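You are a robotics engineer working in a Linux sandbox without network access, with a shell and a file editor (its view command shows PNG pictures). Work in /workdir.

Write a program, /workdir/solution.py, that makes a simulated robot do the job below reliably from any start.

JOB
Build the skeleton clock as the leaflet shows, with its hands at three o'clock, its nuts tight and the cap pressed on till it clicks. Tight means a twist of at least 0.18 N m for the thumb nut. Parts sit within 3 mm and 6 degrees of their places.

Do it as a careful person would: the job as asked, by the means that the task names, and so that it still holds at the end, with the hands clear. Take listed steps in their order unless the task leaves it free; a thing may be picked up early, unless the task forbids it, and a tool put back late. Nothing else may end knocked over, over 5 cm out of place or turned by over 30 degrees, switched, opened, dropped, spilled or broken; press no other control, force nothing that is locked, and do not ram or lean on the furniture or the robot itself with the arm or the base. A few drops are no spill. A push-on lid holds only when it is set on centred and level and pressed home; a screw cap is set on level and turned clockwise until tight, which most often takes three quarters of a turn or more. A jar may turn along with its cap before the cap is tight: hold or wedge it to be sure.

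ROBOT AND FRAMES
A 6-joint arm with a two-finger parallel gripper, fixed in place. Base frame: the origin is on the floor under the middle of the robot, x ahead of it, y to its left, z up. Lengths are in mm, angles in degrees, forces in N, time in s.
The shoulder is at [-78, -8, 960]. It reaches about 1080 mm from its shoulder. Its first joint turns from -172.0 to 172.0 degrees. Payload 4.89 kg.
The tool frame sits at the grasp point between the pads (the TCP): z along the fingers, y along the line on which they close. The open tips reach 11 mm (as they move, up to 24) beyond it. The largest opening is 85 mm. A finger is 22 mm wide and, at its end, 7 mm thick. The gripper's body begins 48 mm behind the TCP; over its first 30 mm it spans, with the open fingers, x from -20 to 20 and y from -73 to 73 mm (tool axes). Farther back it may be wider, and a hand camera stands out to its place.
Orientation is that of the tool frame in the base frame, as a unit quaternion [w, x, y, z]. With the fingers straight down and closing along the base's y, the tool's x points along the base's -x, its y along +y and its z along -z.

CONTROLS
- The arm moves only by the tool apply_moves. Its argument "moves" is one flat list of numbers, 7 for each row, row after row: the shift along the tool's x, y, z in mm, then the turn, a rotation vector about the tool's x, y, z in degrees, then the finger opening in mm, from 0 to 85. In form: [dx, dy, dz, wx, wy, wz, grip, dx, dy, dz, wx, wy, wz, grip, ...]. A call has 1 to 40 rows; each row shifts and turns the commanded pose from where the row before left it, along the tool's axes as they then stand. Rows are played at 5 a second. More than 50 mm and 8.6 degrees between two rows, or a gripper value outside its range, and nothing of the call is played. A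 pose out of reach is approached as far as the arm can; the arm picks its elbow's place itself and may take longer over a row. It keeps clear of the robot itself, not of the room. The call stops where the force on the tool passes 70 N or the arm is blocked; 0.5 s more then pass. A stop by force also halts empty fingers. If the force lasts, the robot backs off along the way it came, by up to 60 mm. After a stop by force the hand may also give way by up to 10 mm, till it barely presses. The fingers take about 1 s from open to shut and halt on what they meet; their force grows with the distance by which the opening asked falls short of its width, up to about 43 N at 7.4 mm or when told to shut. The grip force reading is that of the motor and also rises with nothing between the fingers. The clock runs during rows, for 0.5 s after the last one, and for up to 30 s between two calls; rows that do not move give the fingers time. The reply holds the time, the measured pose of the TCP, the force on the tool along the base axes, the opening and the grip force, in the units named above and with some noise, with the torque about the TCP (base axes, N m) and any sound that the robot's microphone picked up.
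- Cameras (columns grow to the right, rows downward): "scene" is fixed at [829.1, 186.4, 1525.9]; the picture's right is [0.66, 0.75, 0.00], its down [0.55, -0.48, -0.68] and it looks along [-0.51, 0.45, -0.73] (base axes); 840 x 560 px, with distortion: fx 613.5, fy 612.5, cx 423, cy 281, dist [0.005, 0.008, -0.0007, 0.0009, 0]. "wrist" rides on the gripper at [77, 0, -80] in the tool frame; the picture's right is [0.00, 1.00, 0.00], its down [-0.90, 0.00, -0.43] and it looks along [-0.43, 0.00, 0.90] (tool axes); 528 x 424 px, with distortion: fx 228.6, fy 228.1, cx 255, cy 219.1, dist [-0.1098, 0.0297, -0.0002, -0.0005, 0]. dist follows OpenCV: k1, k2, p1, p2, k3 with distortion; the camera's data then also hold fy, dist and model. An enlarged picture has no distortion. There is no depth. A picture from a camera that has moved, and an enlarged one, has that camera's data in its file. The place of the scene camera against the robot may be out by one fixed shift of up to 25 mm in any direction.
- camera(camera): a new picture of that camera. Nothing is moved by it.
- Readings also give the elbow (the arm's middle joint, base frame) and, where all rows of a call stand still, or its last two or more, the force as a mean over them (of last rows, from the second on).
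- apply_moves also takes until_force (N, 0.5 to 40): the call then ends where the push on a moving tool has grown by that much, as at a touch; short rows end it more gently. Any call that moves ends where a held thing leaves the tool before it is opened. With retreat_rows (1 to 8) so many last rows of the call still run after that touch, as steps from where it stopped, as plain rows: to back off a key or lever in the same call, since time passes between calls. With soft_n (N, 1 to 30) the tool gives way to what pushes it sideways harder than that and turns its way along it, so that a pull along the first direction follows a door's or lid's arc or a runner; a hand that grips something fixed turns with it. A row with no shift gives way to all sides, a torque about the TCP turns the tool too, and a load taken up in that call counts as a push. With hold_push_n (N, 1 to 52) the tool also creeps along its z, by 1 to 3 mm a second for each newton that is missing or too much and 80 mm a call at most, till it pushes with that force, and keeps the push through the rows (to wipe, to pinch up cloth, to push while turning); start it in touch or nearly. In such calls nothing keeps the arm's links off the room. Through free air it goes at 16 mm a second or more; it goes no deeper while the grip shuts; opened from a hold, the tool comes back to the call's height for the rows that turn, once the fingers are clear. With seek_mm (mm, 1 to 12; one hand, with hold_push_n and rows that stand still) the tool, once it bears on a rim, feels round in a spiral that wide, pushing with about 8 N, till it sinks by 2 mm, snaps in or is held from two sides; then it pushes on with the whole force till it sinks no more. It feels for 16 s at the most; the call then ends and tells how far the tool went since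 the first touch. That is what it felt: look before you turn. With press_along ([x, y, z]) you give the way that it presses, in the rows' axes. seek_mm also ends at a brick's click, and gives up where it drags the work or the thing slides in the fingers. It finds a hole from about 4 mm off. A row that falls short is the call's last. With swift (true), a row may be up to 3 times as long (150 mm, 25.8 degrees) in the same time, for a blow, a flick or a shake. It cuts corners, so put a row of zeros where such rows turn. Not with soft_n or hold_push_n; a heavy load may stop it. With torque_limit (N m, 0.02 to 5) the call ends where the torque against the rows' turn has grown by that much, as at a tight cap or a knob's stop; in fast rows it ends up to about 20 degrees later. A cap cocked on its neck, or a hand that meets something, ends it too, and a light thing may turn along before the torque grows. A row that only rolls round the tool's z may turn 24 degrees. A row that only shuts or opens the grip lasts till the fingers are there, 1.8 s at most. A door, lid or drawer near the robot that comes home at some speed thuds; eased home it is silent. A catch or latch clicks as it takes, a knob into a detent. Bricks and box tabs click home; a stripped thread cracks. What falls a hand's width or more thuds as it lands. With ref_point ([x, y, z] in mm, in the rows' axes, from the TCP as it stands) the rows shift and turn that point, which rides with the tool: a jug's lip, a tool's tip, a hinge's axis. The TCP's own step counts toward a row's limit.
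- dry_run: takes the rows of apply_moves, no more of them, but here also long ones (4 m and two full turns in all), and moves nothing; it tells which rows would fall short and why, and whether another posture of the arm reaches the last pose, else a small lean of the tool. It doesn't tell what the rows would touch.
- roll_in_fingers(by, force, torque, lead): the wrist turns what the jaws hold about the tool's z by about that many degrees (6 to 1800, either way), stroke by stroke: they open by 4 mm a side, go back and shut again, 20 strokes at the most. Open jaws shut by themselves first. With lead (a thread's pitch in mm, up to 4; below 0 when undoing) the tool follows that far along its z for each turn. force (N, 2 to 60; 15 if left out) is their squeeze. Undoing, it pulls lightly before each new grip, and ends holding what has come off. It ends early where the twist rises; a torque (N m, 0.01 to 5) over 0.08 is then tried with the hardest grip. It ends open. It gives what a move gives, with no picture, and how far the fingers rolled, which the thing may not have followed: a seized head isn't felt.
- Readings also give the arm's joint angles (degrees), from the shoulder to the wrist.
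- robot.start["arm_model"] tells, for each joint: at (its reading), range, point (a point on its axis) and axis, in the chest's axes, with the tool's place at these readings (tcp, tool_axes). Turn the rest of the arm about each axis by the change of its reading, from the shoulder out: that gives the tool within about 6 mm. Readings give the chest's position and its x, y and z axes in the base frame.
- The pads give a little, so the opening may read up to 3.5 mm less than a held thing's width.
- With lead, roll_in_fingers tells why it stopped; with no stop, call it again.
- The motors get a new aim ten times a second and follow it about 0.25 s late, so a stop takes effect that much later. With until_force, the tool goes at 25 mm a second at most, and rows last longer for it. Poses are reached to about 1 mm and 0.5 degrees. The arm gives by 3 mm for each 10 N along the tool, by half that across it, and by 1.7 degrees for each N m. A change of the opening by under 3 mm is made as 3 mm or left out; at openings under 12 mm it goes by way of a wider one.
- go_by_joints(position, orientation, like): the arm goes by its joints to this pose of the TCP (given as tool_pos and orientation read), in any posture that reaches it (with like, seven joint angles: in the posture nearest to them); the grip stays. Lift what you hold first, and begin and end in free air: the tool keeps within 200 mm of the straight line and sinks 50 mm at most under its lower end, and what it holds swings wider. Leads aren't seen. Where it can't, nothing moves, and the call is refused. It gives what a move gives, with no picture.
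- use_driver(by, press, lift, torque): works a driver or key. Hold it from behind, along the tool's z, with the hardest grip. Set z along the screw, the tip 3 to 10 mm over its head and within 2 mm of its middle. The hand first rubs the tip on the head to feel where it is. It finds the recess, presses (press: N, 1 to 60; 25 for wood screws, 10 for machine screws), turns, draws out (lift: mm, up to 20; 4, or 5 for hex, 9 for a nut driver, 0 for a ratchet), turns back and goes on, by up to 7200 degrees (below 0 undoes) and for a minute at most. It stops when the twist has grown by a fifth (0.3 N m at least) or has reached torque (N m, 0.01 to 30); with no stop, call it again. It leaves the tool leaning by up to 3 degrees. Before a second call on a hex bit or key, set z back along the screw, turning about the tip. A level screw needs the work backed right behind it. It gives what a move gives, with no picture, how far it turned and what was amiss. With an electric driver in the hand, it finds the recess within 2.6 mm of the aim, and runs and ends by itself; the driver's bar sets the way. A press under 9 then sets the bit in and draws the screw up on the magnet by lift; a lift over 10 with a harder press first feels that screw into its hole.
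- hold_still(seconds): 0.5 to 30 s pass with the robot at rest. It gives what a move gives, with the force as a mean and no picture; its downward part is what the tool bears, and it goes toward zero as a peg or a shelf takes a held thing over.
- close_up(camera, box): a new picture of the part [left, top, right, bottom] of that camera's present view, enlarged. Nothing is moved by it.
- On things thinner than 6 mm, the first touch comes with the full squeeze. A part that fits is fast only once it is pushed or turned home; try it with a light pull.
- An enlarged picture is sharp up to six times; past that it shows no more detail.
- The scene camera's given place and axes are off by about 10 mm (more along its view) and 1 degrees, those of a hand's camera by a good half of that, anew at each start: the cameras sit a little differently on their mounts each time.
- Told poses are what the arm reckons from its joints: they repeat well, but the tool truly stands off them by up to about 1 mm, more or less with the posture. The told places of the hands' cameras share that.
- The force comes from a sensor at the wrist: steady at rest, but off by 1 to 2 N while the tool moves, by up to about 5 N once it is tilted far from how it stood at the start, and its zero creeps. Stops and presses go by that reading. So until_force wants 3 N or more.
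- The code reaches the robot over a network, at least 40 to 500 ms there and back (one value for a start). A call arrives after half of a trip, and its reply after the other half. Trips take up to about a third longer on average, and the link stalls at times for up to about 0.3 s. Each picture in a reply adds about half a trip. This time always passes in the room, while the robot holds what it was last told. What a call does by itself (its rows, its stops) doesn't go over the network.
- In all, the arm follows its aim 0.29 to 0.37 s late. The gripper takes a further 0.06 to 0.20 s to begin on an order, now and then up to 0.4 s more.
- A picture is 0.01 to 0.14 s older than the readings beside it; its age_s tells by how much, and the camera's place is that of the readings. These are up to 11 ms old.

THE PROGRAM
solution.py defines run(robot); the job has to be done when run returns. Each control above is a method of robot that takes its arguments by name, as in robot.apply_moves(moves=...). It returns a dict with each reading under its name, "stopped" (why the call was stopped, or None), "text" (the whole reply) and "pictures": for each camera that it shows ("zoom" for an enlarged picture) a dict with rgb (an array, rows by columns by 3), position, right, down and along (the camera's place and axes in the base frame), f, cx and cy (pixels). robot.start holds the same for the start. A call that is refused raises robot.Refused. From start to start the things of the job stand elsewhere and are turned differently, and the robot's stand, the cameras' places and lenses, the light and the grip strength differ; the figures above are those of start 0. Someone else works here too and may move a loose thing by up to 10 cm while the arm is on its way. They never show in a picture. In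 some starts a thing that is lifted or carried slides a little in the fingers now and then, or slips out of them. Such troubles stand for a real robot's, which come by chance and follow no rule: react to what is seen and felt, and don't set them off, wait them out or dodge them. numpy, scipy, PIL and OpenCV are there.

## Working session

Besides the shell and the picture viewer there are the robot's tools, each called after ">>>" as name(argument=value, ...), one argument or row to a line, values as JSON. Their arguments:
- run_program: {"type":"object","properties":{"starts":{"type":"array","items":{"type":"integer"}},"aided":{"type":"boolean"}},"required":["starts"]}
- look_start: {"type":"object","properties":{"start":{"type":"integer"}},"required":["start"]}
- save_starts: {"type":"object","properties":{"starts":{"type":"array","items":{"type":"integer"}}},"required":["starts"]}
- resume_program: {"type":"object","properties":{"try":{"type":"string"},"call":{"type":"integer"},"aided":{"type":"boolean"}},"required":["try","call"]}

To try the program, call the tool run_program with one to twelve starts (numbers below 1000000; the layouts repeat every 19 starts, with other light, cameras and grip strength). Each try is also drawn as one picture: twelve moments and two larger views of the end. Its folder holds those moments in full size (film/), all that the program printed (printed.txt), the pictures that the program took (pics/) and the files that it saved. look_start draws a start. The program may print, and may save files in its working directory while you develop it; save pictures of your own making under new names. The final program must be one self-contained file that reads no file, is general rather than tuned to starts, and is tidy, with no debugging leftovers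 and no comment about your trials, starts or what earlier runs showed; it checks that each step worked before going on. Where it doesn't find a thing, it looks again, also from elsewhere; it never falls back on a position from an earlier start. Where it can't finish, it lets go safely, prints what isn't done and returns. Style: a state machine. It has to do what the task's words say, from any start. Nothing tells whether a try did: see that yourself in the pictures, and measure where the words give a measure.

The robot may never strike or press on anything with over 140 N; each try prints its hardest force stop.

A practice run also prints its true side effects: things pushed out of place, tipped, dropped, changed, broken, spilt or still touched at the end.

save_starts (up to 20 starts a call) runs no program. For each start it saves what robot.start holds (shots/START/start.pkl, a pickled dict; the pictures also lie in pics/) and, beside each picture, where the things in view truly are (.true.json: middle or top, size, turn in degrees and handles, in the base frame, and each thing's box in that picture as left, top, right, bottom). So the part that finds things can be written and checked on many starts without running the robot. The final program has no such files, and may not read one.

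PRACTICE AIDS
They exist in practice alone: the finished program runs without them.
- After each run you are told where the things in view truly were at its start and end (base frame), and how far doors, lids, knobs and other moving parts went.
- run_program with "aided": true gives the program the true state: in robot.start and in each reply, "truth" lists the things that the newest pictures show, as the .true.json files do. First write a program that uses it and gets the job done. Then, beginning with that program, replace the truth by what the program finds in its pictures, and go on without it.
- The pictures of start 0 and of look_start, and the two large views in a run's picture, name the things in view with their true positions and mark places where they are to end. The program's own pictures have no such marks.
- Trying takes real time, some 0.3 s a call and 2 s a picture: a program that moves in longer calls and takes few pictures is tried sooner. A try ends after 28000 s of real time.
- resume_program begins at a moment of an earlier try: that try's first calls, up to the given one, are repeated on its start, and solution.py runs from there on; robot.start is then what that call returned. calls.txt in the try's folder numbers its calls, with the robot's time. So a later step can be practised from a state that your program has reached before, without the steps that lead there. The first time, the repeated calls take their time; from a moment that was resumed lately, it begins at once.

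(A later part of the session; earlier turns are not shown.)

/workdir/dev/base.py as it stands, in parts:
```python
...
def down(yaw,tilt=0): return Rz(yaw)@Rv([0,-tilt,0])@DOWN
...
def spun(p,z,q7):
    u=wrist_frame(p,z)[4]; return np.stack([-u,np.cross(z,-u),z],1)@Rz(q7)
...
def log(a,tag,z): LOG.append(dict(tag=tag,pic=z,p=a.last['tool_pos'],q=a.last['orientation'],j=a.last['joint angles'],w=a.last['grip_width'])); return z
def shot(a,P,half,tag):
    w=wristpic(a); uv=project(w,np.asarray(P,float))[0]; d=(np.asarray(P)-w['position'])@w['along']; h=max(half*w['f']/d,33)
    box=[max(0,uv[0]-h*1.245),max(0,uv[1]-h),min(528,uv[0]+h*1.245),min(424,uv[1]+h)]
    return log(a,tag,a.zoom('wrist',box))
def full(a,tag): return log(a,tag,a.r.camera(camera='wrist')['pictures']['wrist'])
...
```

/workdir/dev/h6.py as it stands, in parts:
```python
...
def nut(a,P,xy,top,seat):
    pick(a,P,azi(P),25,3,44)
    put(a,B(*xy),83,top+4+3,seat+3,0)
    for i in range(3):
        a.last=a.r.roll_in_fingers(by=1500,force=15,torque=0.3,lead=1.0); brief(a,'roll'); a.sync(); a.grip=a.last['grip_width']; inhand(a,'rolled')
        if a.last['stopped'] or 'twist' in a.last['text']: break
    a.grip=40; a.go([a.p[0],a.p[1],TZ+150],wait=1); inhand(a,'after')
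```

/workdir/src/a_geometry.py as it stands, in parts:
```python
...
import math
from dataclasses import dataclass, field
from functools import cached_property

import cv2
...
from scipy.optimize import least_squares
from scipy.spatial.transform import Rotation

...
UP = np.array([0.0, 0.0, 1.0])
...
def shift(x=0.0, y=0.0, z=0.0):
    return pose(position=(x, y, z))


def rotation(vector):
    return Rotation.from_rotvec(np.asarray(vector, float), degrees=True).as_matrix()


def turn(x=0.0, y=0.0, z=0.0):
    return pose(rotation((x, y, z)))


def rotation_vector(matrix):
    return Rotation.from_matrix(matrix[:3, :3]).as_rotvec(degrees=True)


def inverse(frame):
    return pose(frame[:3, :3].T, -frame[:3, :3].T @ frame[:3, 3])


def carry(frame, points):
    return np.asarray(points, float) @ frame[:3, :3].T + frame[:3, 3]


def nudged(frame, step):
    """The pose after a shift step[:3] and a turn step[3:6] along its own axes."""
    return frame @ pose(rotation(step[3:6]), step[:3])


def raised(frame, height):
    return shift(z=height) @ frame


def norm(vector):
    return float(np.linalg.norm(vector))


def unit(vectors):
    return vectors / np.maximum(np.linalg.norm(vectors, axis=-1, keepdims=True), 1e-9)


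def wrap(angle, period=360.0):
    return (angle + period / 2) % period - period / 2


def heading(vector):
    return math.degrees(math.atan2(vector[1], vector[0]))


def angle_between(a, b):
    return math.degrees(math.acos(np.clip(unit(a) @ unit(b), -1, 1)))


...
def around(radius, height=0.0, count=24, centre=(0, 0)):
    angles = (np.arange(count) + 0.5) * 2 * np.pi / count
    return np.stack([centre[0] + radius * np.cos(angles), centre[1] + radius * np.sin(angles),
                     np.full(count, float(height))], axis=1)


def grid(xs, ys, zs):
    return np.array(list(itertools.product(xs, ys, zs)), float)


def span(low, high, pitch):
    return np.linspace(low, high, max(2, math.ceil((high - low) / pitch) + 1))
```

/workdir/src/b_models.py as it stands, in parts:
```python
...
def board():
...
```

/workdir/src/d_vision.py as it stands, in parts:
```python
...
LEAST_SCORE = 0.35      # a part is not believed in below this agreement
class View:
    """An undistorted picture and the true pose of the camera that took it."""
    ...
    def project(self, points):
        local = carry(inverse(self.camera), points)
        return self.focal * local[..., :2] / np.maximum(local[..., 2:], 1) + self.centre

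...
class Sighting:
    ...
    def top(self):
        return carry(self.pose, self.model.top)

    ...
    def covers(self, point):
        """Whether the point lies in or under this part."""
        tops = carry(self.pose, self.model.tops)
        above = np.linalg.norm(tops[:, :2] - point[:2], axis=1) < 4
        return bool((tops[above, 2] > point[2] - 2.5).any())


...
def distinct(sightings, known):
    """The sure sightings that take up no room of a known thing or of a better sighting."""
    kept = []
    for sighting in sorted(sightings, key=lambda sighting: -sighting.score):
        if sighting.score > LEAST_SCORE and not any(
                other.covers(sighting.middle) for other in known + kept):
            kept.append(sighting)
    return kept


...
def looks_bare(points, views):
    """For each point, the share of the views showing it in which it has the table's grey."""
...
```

View /tmp/a.png

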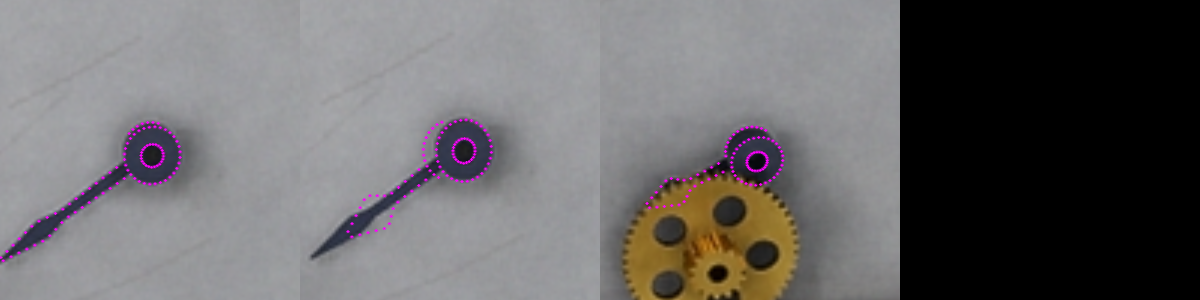

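```bash
cd /workdir; python3 - <<'E'
p='src/a_geometry.py'; s=open(p).read()
s=s.replace("from functools import cached_property\n","from enum import Enum, auto\nfrom functools import cache, cached_property\n")
s=s.replace("from dataclasses import dataclass, field\n","from dataclasses import dataclass\n")
s=s.replace("from scipy.spatial.transform import Rotation","from scipy.ndimage import maximum_filter1d\nfrom scipy.spatial import ConvexHull\nfrom scipy.spatial.transform import Rotation")
s=s.replace('''def norm(vector):''','''def spun(frame, angle, centre):
    """The pose turned anticlockwise about the vertical through `centre`."""
    return shift(*centre) @ turn(z=angle) @ shift(*-centre) @ frame


def between(start, goal, stride=45.0, swing=8.0):
    """Poses that lead straight from start to goal in steps of at most `stride` and `swing`."""
    way = inverse(start) @ goal
    step = np.r_[way[:3, 3], rotation_vector(way)]
    count = max(1, math.ceil(max(norm(step[:3]) / stride, norm(step[3:]) / swing)))
    return [nudged(start, step * (i + 1) / count) for i in range(count)]


def norm(vector):''')
open(p,'w').write(s)

p='src/d_vision.py'; s=open(p).read()
s=s.replace('''        if sighting.score > LEAST_SCORE and not any(
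                other.covers(sighting.middle) for other in known + kept):''','''        if sighting.score > LEAST_SCORE and not any(
                other.covers(sighting.middle) or norm((other.top - sighting.top)[:2]) < 12
                for other in known + kept):''')
open(p,'w').write(s)
E
cat > src/c_hand.py <<'E'


# --------------------------------------------------------------------------- arm and gripper

SHOULDER = np.array([60.0, 0.0, 960.0])            # on the axis of the first joint
WRIST_BEHIND, WRIST_ASIDE, WRIST_OFFSET, WRIST_RADIUS = 242.1, 134.1, 100.0, 62.0
MAX_STRETCH, MAX_ROLL = 808.0, 168.0
CAMERA = pose([[0, -0.9036, -0.4284], [1, 0, 0], [0, -0.4284, 0.9036]], (77, 0, -80))
DOWN = turn(y=180)                                 # fingers down, camera towards -x
WIDE_OPEN, SHUT = 85.0, 0.0

PALM = np.vstack([grid((-20, 20), (-40, 40), [-48]), grid((-40, 40), (-42, 42), [-75])])
HOUSINGS = [grid((-42, 42), (-42, 42), (-75, -130)), grid((58, 98), (-20, 20), (-100, -60)),
            grid((-67, -40), (-19, 19), (-100, -58))]


def finger_reach(opening):
    """How far the finger tips stand beyond the TCP."""
    return math.sqrt(57 ** 2 - ((opening - 12) / 2) ** 2) - 32.5


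def finger_blocks(opening):
    """Convex blocks (corner points, tool frame) that enclose the fingers and their links."""
    tip, pad = finger_reach(opening), opening / 2
    blocks = [np.vstack([grid((-11, 11), (pad, pad + 7), [tip]),
                         grid((-11, 11), (pad, pad + 7), [tip - 38])]),
              np.vstack([grid((-8, 8), (pad + 7, pad + 12), [tip - 12]),
                         grid((-14, 14), (pad + 4, pad + 20), [tip - 36]),
                         grid((-14, 14), (pad + 4, pad + 34), [tip - 52])]),
              np.vstack([grid((-20, 20), (pad + 1, pad + 20), [tip - 40]),
                         grid((-20, 20), (pad + 1, pad + 36), [tip - 58]),
                         grid((-20, 20), (20, 73), [-80])])]
    return blocks + [block * [1, -1, 1] for block in blocks]


def skin(block, pitch):
    """Points on and just under the surface of a convex block."""
    points = grid(*(span(low, high, pitch) for low, high in zip(block.min(0), block.max(0))))
    faces = ConvexHull(block).equations
    outside = (points @ faces[:, :3].T + faces[:, 3]).max(1)
    return np.vstack([block, points[(outside < 0.01) & (outside > -0.7 * pitch)]])


@cache
def finger_points(opening):
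    return np.vstack([skin(block, 4) for block in finger_blocks(opening)])


BODY_POINTS = np.vstack([skin(block, 7) for block in [PALM, *HOUSINGS]])


def wrist_of(tool):
    """The two ends of the wrist's last link, and where the forearm meets it."""
    axis = tool[:3, 2]
    outer = tool[:3, 3] - WRIST_BEHIND * axis
    x, y, _ = outer - SHOULDER
    swing = math.atan2(y, x) - math.asin(min(1, WRIST_ASIDE / math.hypot(x, y)))
    side = np.array([-math.sin(swing), math.cos(swing), 0])
    inner = outer - WRIST_OFFSET * unit(np.cross(axis, side))
    return outer, inner, inner - WRIST_ASIDE * side


def posture(tool):
    """How far the arm is stretched, and the roll of its last joint, with the tool there."""
    outer, inner, forearm = wrist_of(tool)
    back, own = inner - outer, tool[:3, 0]
    roll = math.atan2(own @ np.cross(tool[:3, 2], back), own @ back)
    return norm(forearm - SHOULDER), math.degrees(roll)


def bearing(point):
    return heading(point - SHOULDER)


def distance_out(point):
    return norm((point - SHOULDER)[:2])


def strain(tool):
    """How awkward a tool pose is; infinite if the arm cannot take it. It is least with the
    camera on the robot's side, where it stays clear of the leaflet behind the work."""
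    stretch, roll = posture(tool)
    overhang = distance_out(wrist_of(tool)[0]) - distance_out(tool[:3, 3])
    if stretch > MAX_STRETCH or abs(roll) > MAX_ROLL or overhang > 150:
        return math.inf
    return (roll / 100) ** 4 + max(0, stretch - 790) / 15 + max(0, overhang - 20) / 25


def facing_out(point):
    """Axes at the point with x leading straight away from the robot."""
    return pose(rotation((0, 0, bearing(point))), point)
E
cat > src/e_robot.py <<'E'


# --------------------------------------------------------------------------- driving the robot

class Trouble(Exception):
    """Something went otherwise than planned, and the step has to be taken up again."""


class Dropped(Trouble):
    pass


@dataclass
class Load:
    """A part in the fingers and its pose in the tool frame."""
    model: Model
    pose: np.ndarray

    def tool_for(self, part_pose):
        return part_pose @ inverse(self.pose)


class Arm:
    """Plays poses as rows and keeps track of the commanded pose and of the readings."""

    def __init__(self, robot):
        self.robot, self.load = robot, None
        self.read(robot.start)
        self.aim, self.grip = self.tool, WIDE_OPEN

    def read(self, reply):
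        w, x, y, z = reply["orientation"]
        self.tool = pose(Rotation.from_quat([x, y, z, w]).as_matrix(), reply["tool_pos"])
        self.opening, self.text = reply["grip_width"], reply["text"]
        self.force, self.torque = np.array(reply["contact_force"]), np.array(reply["ft_torque"])

    @property
    def part(self):
        """Where the held part is."""
        return self.tool @ self.load.pose

    def play(self, poses, grip=None, rest=0, **guards):
        """Moves through the poses, then stands for `rest` rows. Returns why it stopped, if so."""
        self.grip = self.grip if grip is None else grip
        poses = list(poses)
        poses += [poses[-1] if poses else self.aim] * rest
        for first in range(0, len(poses), 40):
            rows, aims = [], [self.aim]
            for target in poses[first:first + 40]:
                way = inverse(aims[-1]) @ target
                row = np.r_[way[:3, 3].round(1), rotation_vector(way).round(2)]
                rows += [*map(float, row), float(self.grip)]
                aims.append(nudged(aims[-1], row))
            reply = self.robot.apply_moves(moves=rows, **guards)
            self.read(reply)
            self.aim = self.stopped_at(aims) if reply["stopped"] else aims[-1]
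            if self.load and self.opening < self.load.model.width - 5:
                name, self.load = self.load.model.name, None
                raise Dropped(f"the {name} slipped out of the fingers")
            if reply["stopped"]:
                return reply["stopped"]
        return None

    def stopped_at(self, aims):
        """The commanded pose after a stop: on the rows' line, as far along as the tool got."""
        line = [step for a, b in zip(aims, aims[1:]) for step in [a, *between(a, b, 0.3, 0.5)]]
        gaps = [norm((step - self.tool)[:3] * [60, 60, 60, 1]) for step in line]
        return line[int(np.argmin(gaps))] if min(gaps) < 4 else self.tool

    def go(self, goal, stride=45.0, **options):
        return self.play(between(self.aim, goal, stride), **options)

    def travel(self, poses, grip=None):
        """Moves through free air, where nothing should stop it."""
        starts = [self.aim, *poses[:-1]]
        stop = self.play([step for a, b in zip(starts, poses) for step in between(a, b)], grip)
        if stop or norm((self.tool - self.aim)[:3, 3]) > 5:
            self.aim = self.tool
            raise Trouble(f"the arm did not get where it was sent ({stop})")

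    def settle(self, goal):
        """Goes to a pose in free air and works off the play of the joints."""
        self.travel([goal])
        for _ in range(2):
            miss = inverse(self.tool) @ goal
            if norm(miss[:3, 3]) < 0.35 and norm(rotation_vector(miss)) < 0.3:
                break
            self.travel([self.aim @ miss])

    def lower(self, depth, force=8):
        """Goes gently down by `depth`. Returns whether it met something on the way."""
        return bool(self.go(raised(self.aim, -depth), stride=2, until_force=force))

    def set_grip(self, opening):
        self.play([], opening, rest=1)

    def let_go(self, opening):
        self.load = None
        self.set_grip(opening)

    def twist_about(self, point):
        """The torque on the tool about the vertical through the point, in N m."""
        lever = (self.tool[:3, 3] - point) / 1000
        return float((self.torque + np.cross(lever, self.force))[2])


@dataclass
class Shot:
    """A picture of the wrist camera, with the pose and state of the tool that took it."""
    picture: dict
    tool: np.ndarray
    blocks: list                    # what stands in the way, in the tool frame


class Eye:
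    """The wrist camera, with its place on the gripper and its colour cast as calibrated."""

    def __init__(self, robot, arm):
        self.robot, self.arm = robot, arm
        self.lens = robot.start["pictures"]["wrist"]
        self.size = np.array(self.lens["rgb"].shape[1::-1])
        self.told = arm.tool[:3, :3].T @ self.axes(self.lens)
        self.mount, self.gain = pose(self.told, CAMERA[:3, 3]), np.ones(3)

    @staticmethod
    def axes(picture):
        axes = np.stack([picture["right"], picture["down"], picture["along"]], axis=1)
        return Rotation.from_matrix(axes).as_matrix()

    def box_round(self, points):
        """The part of the full picture that holds the points, in the picture's proportions."""
        local = carry(inverse(self.arm.tool @ self.mount), points)
        flat = np.clip(local[:, :2] / np.maximum(local[:, 2:], 20), -1.4, 1.4)
        squared, (k1, k2) = (flat ** 2).sum(1, keepdims=True), self.lens["dist"][:2]
        pixels = self.lens["f"] * flat * (1 + k1 * squared + k2 * squared ** 2)
        pixels = np.clip(pixels + [self.lens["cx"], self.lens["cy"]], 0, self.size)
        size = self.size * np.clip((np.ptp(pixels, axis=0) / self.size).max(), 1 / 6, 1)
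        corner = np.clip((pixels.min(0) + pixels.max(0) - size) / 2, 0, self.size - size)
        return [*corner, *(corner + size)]

    def shoot(self, box, past_load=True):
        reply = self.robot.close_up(camera="wrist", box=[round(float(side)) for side in box])
        picture, arm = reply["pictures"]["zoom"], self.arm
        blocks = [PALM, *finger_blocks(arm.opening)]
        if arm.load and past_load:
            blocks.append(carry(arm.load.pose, arm.load.model.body * [1.05, 1.05, 1]))
        return Shot(picture, pose(self.axes(picture) @ self.told.T, arm.tool[:3, 3]), blocks)

    def view_of(self, shot):
        picture = shot.picture
        view = View((picture["rgb"] * self.gain).astype(np.float32), picture["f"],
                    np.array([picture["cx"], picture["cy"]]), shot.tool @ self.mount,
                    np.ones(picture["rgb"].shape[:2], np.float32))
        for block in shot.blocks:
            corners = np.clip(view.project(carry(shot.tool, block)), -3e4, 3e4)
            cv2.fillConvexPoly(view.clear, cv2.convexHull(corners.astype(np.int32)), 0)
        return view

    def look(self, points, past_load=True):
        return self.view_of(self.shoot(self.box_round(points), past_load))

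    def look_at(self, model, frame, margin, past_load=True):
        ring = around(margin, count=8)
        points = (carry(frame, model.body[::7])[:, None] + ring).reshape(-1, 3)
        return self.look(points, past_load)

    def balance(self, shots, points):
        """Sets the colour gains so that the table, which most of the points lie on, is grey."""
        self.gain = np.ones(3)
        colours = np.vstack([self.view_of(shot).colours(points) for shot in shots]) + 1
        casts = np.log(colours / colours[:, 1:2])
        cast = np.median(casts, axis=0)
        for count in (len(casts) // 2, len(casts) // 3):
            cast = np.median(casts[np.argsort(abs(casts - cast).max(1))[:count]], axis=0)
        self.gain = np.exp(-cast)


def viewpoint(point, distance, spin=0, aside=0, back=0):
    """A tool pose from which the camera sees the point ahead of the fingers. It looks from
    `aside` degrees to one side, and from as much farther back as the arm's reach demands."""
    for lean in range(back, 60, 5):
        tool = (facing_out(point) @ turn(y=-lean) @ turn(x=aside) @ turn(z=spin) @ DOWN
                @ turn(y=12) @ shift(z=-distance) @ turn(y=-12) @ shift(*-CAMERA[:3, 3]))
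        if posture(raised(tool, 20))[0] < MAX_STRETCH - 10:
            return tool
    raise Trouble("no place to look from is within reach")


def fit_board(guess, seen, calibrate=False):
    """The level board pose that best explains its screws; `seen` holds (view, screw, pixel).

    With `calibrate` its height and a correction to the camera's mount are fitted too.
    Returns the pose, the correction and how far off each screw then is."""
    def unpack(values):
        x, y, spin, z, *correction = np.r_[values, np.zeros(10 - len(values))]
        return guess @ shift(x, y, z) @ turn(z=spin), nudged(np.eye(4), correction)

    def misses(values):
        frame, correction = unpack(values)
        out = []
        for view, screw, pixel in seen:
            local = carry(inverse(view.camera @ correction) @ frame, screw)
            out.append(local[:2] - (pixel - view.centre) / view.focal * local[2])
        return np.concatenate(out)

    fit = least_squares(misses, np.zeros(10 if calibrate else 3), loss="soft_l1", f_scale=0.3)
    return *unpack(fit.x), np.linalg.norm(fit.fun.reshape(-1, 2), axis=1)
E
cat > src/f_plan.py <<'E'


# --------------------------------------------------------------------------- planning

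CLUTTER_HEIGHT = 26     # the peg board and the dial's rest stay under this height
LOOSE_HEIGHT = 45       # and any loose part under this, wherever it is put


class Relief:
    """The height of the known things over each square millimetre of the table."""

    def __init__(self, table, things):
        points = np.vstack([carry(thing.pose, thing.model.tops) for thing in things])
        self.table, self.corner = table, points[:, :2].min(0) - 40
        cells = np.rint(points[:, :2] - self.corner).astype(int)
        self.map = np.full(cells.max(0) + 41, table, np.float32)
        np.maximum.at(self.map, tuple(cells.T), points[:, 2])
        self.widened = {}

    def height(self, points, margin):
        """The greatest height within `margin` of each point."""
        if margin not in self.widened:
            brush = cv2.getStructuringElement(cv2.MORPH_ELLIPSE, (2 * margin + 1,) * 2)
            self.widened[margin] = cv2.dilate(self.map, brush)
        cells = np.rint(points[:, :2] - self.corner).astype(int)
        return self.widened[margin][tuple(np.clip(cells, 0, np.array(self.map.shape) - 1).T)]

    def room(self, points, margin, floor=0):
        """How far the points could sink; all over the table something `floor` high may stand."""
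        return float((points[:, 2] - np.maximum(self.height(points, margin),
                                                self.table + floor)).min())

    def crowding(self, tool, opening):
        """How hemmed in the hand is at this pose; infinite if it would touch something."""
        fingers, body = carry(tool, finger_points(round(opening))), bulk(tool)
        if self.room(fingers, 2) < -0.5 or self.room(body, 5, CLUTTER_HEIGHT) < 2:
            return math.inf
        return (sum(self.room(fingers, margin) < -0.5 for margin in (4, 7, 11))
                + (self.room(body, 11, CLUTTER_HEIGHT) < 10))

    def lift_needed(self, tool, opening, load):
        """How far the pose has to be raised to travel safely there."""
        points = [carry(tool, finger_points(round(opening))[::3]), bulk(tool)[::3]]
        if load:
            points.append(carry(tool @ load.pose, load.model.body))
        return max(0.0, 10 - self.room(np.vstack(points), 24, LOOSE_HEIGHT))


def bulk(tool):
    """Points of the gripper's body, its camera and the underside of the wrist."""
    under = np.vstack([around(WRIST_RADIUS, -20, 16), around(40, -WRIST_RADIUS, 16)])
    return np.vstack([carry(tool, BODY_POINTS), *(joint + under for joint in wrist_of(tool))])


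def within_reach(tool):
    """The pose, drawn towards or pushed away from the robot as far as the arm needs."""
    outward = facing_out(tool[:3, 3])[:3, 0]
    tool = shift(*outward * max(0, 430 - distance_out(tool[:3, 3]))) @ tool
    while posture(tool)[0] > MAX_STRETCH + 2:
        tool = shift(*-2 * outward) @ tool
    return tool


def sweep(start, goal):
    """Poses from start to goal that turn about the vertical the way the last joint allows."""
    relative = Rotation.from_matrix(goal[:3, :3] @ start[:3, :3].T).as_quat()
    short = wrap(2 * math.degrees(math.atan2(relative[2], relative[3])))
    rest = rotation_vector(start[:3, :3].T @ rotation((0, 0, -short)) @ goal[:3, :3])
    way = (goal - start)[:3, 3]
    for angle in (short, short - math.copysign(360, short)):
        count = math.ceil(max(norm(way) / 30, (abs(angle) + norm(rest)) / 7, 1))
        poses = [pose(rotation((0, 0, angle * t)) @ start[:3, :3] @ rotation(rest * t),
                      start[:3, 3] + way * t) for t in np.linspace(0, 1, count + 1)]
        if np.abs(np.diff([posture(within_reach(step))[1] for step in poses])).max() < 90:
            break
    return poses


def route(start, goal, relief, opening, load=None):
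    """Poses that lead up from the start, over everything in between and to above the goal."""
    poses = [within_reach(step) for step in sweep(start, goal)]
    for _ in range(2):
        needed = np.array([relief.lift_needed(step, opening, load) for step in poses])
        heights = np.array([step[2, 3] for step in poses])
        safe = maximum_filter1d(np.where(needed > 0, heights + needed, 0), 3)
        steps = np.abs(np.subtract.outer(np.arange(len(poses)), np.arange(len(poses))))
        lifts = np.maximum((safe - 15 * steps).max(1) - heights, 0)
        poses = [within_reach(raised(step, lift)) for step, lift in zip(poses, lifts)]
    return poses


def grasp_of(model, spin, pitch=0, roll=0, tip_height=None):
    """The tool's pose in the frame of a part that it holds across the bore.

    A pitched finger leads with one corner, which is brought near the bore so that the pad
    still covers it."""
    lean = math.radians(abs(pitch))
    beside = np.clip(1.5 / max(math.tan(lean), 1e-6), 3, 11 * math.cos(lean))
    corner = math.copysign(1, pitch)
    return (turn(z=spin) @ shift(-corner * beside, 0, tip_height or model.tip_height)
            @ turn(y=-pitch) @ DOWN @ turn(x=roll)
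            @ shift(-corner * 11, 0, -finger_reach(model.width)))


def open_width(model):
    return model.width + (10 if model is BELL else 13)


def approach(sighting, tool):
    """The pose from which the fingers slide down round the part."""
    return shift(*sighting.pose[:3, 2] * (sighting.model.top[2] - sighting.model.tip_height + 8)) @ tool


def grasps(sighting, relief, views):
    """(cost, grasp) for the ways to take the part from where it lies, the cheapest first."""
    model, found = sighting.model, []
    opening = open_width(model)
    tip = max(model.tip_height, relief.table - sighting.pose[2, 3] + 0.2) + 1e-3
    spins = (0, 180) if model is BRIDGE else range(0, 360, 10)
    rolls = (0, -7, 7, -14, 14, -20, 20) if model is BRIDGE else (0,)
    pitches = (0, 8, 14, 20, 26, 32, 38, 44, 50)
    pitches = pitches[:4] if model is BELL else pitches
    tips = grid((-11, 0, 11), (-opening / 2 - 8, -opening / 2, opening / 2, opening / 2 + 8),
                [finger_reach(opening)])
    for spin, pitch, roll in itertools.product(spins, {*pitches, *(-p for p in pitches)}, rolls):
        grasp = grasp_of(model, spin, pitch, roll, tip)
        tool = sighting.pose @ grasp
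        cost = max(strain(tool), strain(raised(tool, 55))) + abs(pitch) / 5 + abs(roll) / 2
        if model.symmetry == 360 and grasp[1, 0] < -0.2:
            cost += 4                           # the fingers would hide the pointer
        if cost < math.inf:
            found.append((cost, grasp))
    rated = []
    for cost, grasp in sorted(found, key=lambda item: item[0])[:260]:
        tool = sighting.pose @ grasp
        cost += max(relief.crowding(tool, opening), relief.crowding(tool, model.width),
                    relief.crowding(approach(sighting, tool), opening))
        low = carry(tool, tips)
        if cost < math.inf and model is not BRIDGE and model.radius < 60:
            low = low[low[:, 2] < relief.table + 14]
            if len(low) and model.hub[0] != 8.75:
                cost += 10 * float(np.mean(looks_bare(low, views) == 0))
        if cost < math.inf:
            rated.append((cost, grasp))
    return sorted(rated, key=lambda item: item[0])


@dataclass(eq=False)
class Step:
    """One part of the leaflet: the pin that takes it and where it ends on the board."""
    name: str
    model: Model
    pin: tuple
    seat: float                     # height of its foot when it is home
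    rest: float = 0                 # and where it stops when it is only set on, if higher
    spins: tuple = ()               # the ways it may face; any if empty

    def pose(self, board, height, spin=0):
        return board @ shift(*self.pin[:2], height) @ turn(z=spin)


STEPS = [Step("copper gear", COPPER_GEAR, PIN_A, 18.3),
         Step("steel gear", STEEL_GEAR, PIN_B, 18.3),
         Step("brass gear", BRASS_GEAR, ARBOR, 18.3),
         Step("bridge", BRIDGE, ARBOR, 50, spins=(0, 180)),
         Step("dial", DIAL, ARBOR, 56, spins=(0,)),
         Step("left thumb nut", NUT, LEFT_STUD, 59, rest=69.5),
         Step("right thumb nut", NUT, RIGHT_STUD, 59, rest=69.5),
         Step("bell", BELL, BELL_STUD, 30.5),
         Step("bell's thumb nut", NUT, BELL_STUD, 52, rest=59.5),
         Step("hour hand at three", HOUR_HAND, ARBOR, 70, spins=(-90,)),
         Step("minute hand at twelve", MINUTE_HAND, ARBOR, 80, spins=(0,)),
         Step("cap", CAP, ARBOR, 90, rest=93)]
THREAD_PITCH, FIRST_TURN = 1.25, 100


def placing(step, board, load, relief):
    """(cost, spin) of the easiest way to set the held part on its pin."""
    rest, opening, options = step.rest or step.seat, open_width(step.model), []
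    turns = (0, FIRST_TURN / 2, FIRST_TURN) if step.model is NUT else (0,)
    for spin in step.spins or range(0, 360, 15):
        tools = [load.tool_for(step.pose(board, rest, spin - angle)) for angle in turns]
        above = load.tool_for(step.pose(board, max(step.pin[2] + 10, rest), spin))
        options.append((max(map(strain, [*tools, above])), spin, tools))
    cheapest = math.inf, 0
    for cost, spin, tools in sorted(options, key=lambda option: option[0]):
        if cost >= cheapest[0]:
            break
        cost += max(relief.crowding(tool, width) for tool in tools
                    for width in (opening, step.model.width))
        cheapest = min(cheapest, (cost, spin))
    return cheapest


def best_grasp(options, step, board, relief):
    """The cheapest grasp that also lets the part be set on its pin, or None."""
    chosen, least, placings = None, math.inf, {}
    for cost, grasp in options:
        if cost >= least:
            break
        lean = angle_between(grasp[:3, 2], -UP)
        if lean > 30 or abs(grasp[2, 1]) > 0.01:
            continue
        kind = grasp.tobytes() if step.spins else round(grasp[2, 0], 3)
        if kind not in placings:
            placings[kind] = placing(step, board, Load(step.model, inverse(grasp)), relief)[0]
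        if cost + placings[kind] < least:
            chosen, least = grasp, cost + placings[kind]
    return chosen


def strokes(step, board, relief):
    """The grasp and the first and last spin of the longest easy stroke for turning a nut."""
    spins, options = np.arange(-360, 361, 10), []
    for pitch in (0, 8, 14, 20, 26, 32):
        load = Load(NUT, inverse(grasp_of(NUT, 0, pitch)))
        tools = [[load.tool_for(step.pose(board, height, spin)) for spin in spins[:36]]
                 for height in (step.seat, step.rest)]
        free = [strain(high) < 2.2 and relief.crowding(low, open_width(NUT) - 3) < math.inf
                for low, high in zip(*tools)] * 2
        for easy, run in itertools.groupby(zip(free, spins), key=lambda item: item[0]):
            run = [spin for _, spin in run]
            if easy:
                options.append((min(run[-1] - run[0], 120) - 3 * pitch, run[-1] - run[0],
                                pitch, run[-1], run[0]))
    if not options or max(options)[1] < 30:
        raise Trouble("there is no room to turn the nut")
    _, _, pitch, first, last = max(options)
    return Load(NUT, inverse(grasp_of(NUT, 0, pitch))), first, last


def free_spot(load, near, relief, views):
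    """A pose on bare table, well within reach, at which the held part can be put down."""
    pitch, reach = 5, 420
    axis = np.arange(-reach, reach + 1, pitch)
    cells = carry(shift(*near[:2], relief.table), grid(axis, axis, [0]))
    bare = (looks_bare(cells, views) > 0.5) & (relief.height(cells, 4) <= relief.table + 0.5)
    bare = cv2.medianBlur(bare.reshape(len(axis), -1).astype(np.uint8), 3)
    bare[[0, -1]], bare[:, [0, -1]] = 0, 0
    space = pitch * cv2.distanceTransform(bare, cv2.DIST_L2, 5)
    options = []
    for cell in cells[(space > 30).ravel() & (cells[:, :2] - cells[0, :2] + 1 < 1e9).all(1)][::7]:
        for spin in range(0, 360, 20):
            spot = pose(rotation((0, 0, spin)), cell)
            foot = np.rint((carry(spot, load.model.body[::5]) - cells[0])[:, :2] / pitch)
            gap = space[tuple(np.clip(foot.astype(int), 0, len(axis) - 1).T)].min()
            if gap >= 15 and 520 < distance_out(cell) < 850:
                options.append((norm(cell - near) / 150 - min(gap, 40) / 8, spot))
    chosen, least = None, math.inf
    for cost, spot in sorted(options, key=lambda option: option[0]):
        if cost >= least:
            break
        tool = raised(load.tool_for(spot), 8)
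        cost += strain(tool)
        if cost < least:
            cost += relief.crowding(tool, open_width(load.model))
            chosen, least = (spot, cost) if cost < least else (chosen, least)
    if chosen is None:
        raise Trouble("there is no free place on the table")
    return chosen
E
```

```text
(no output)
```

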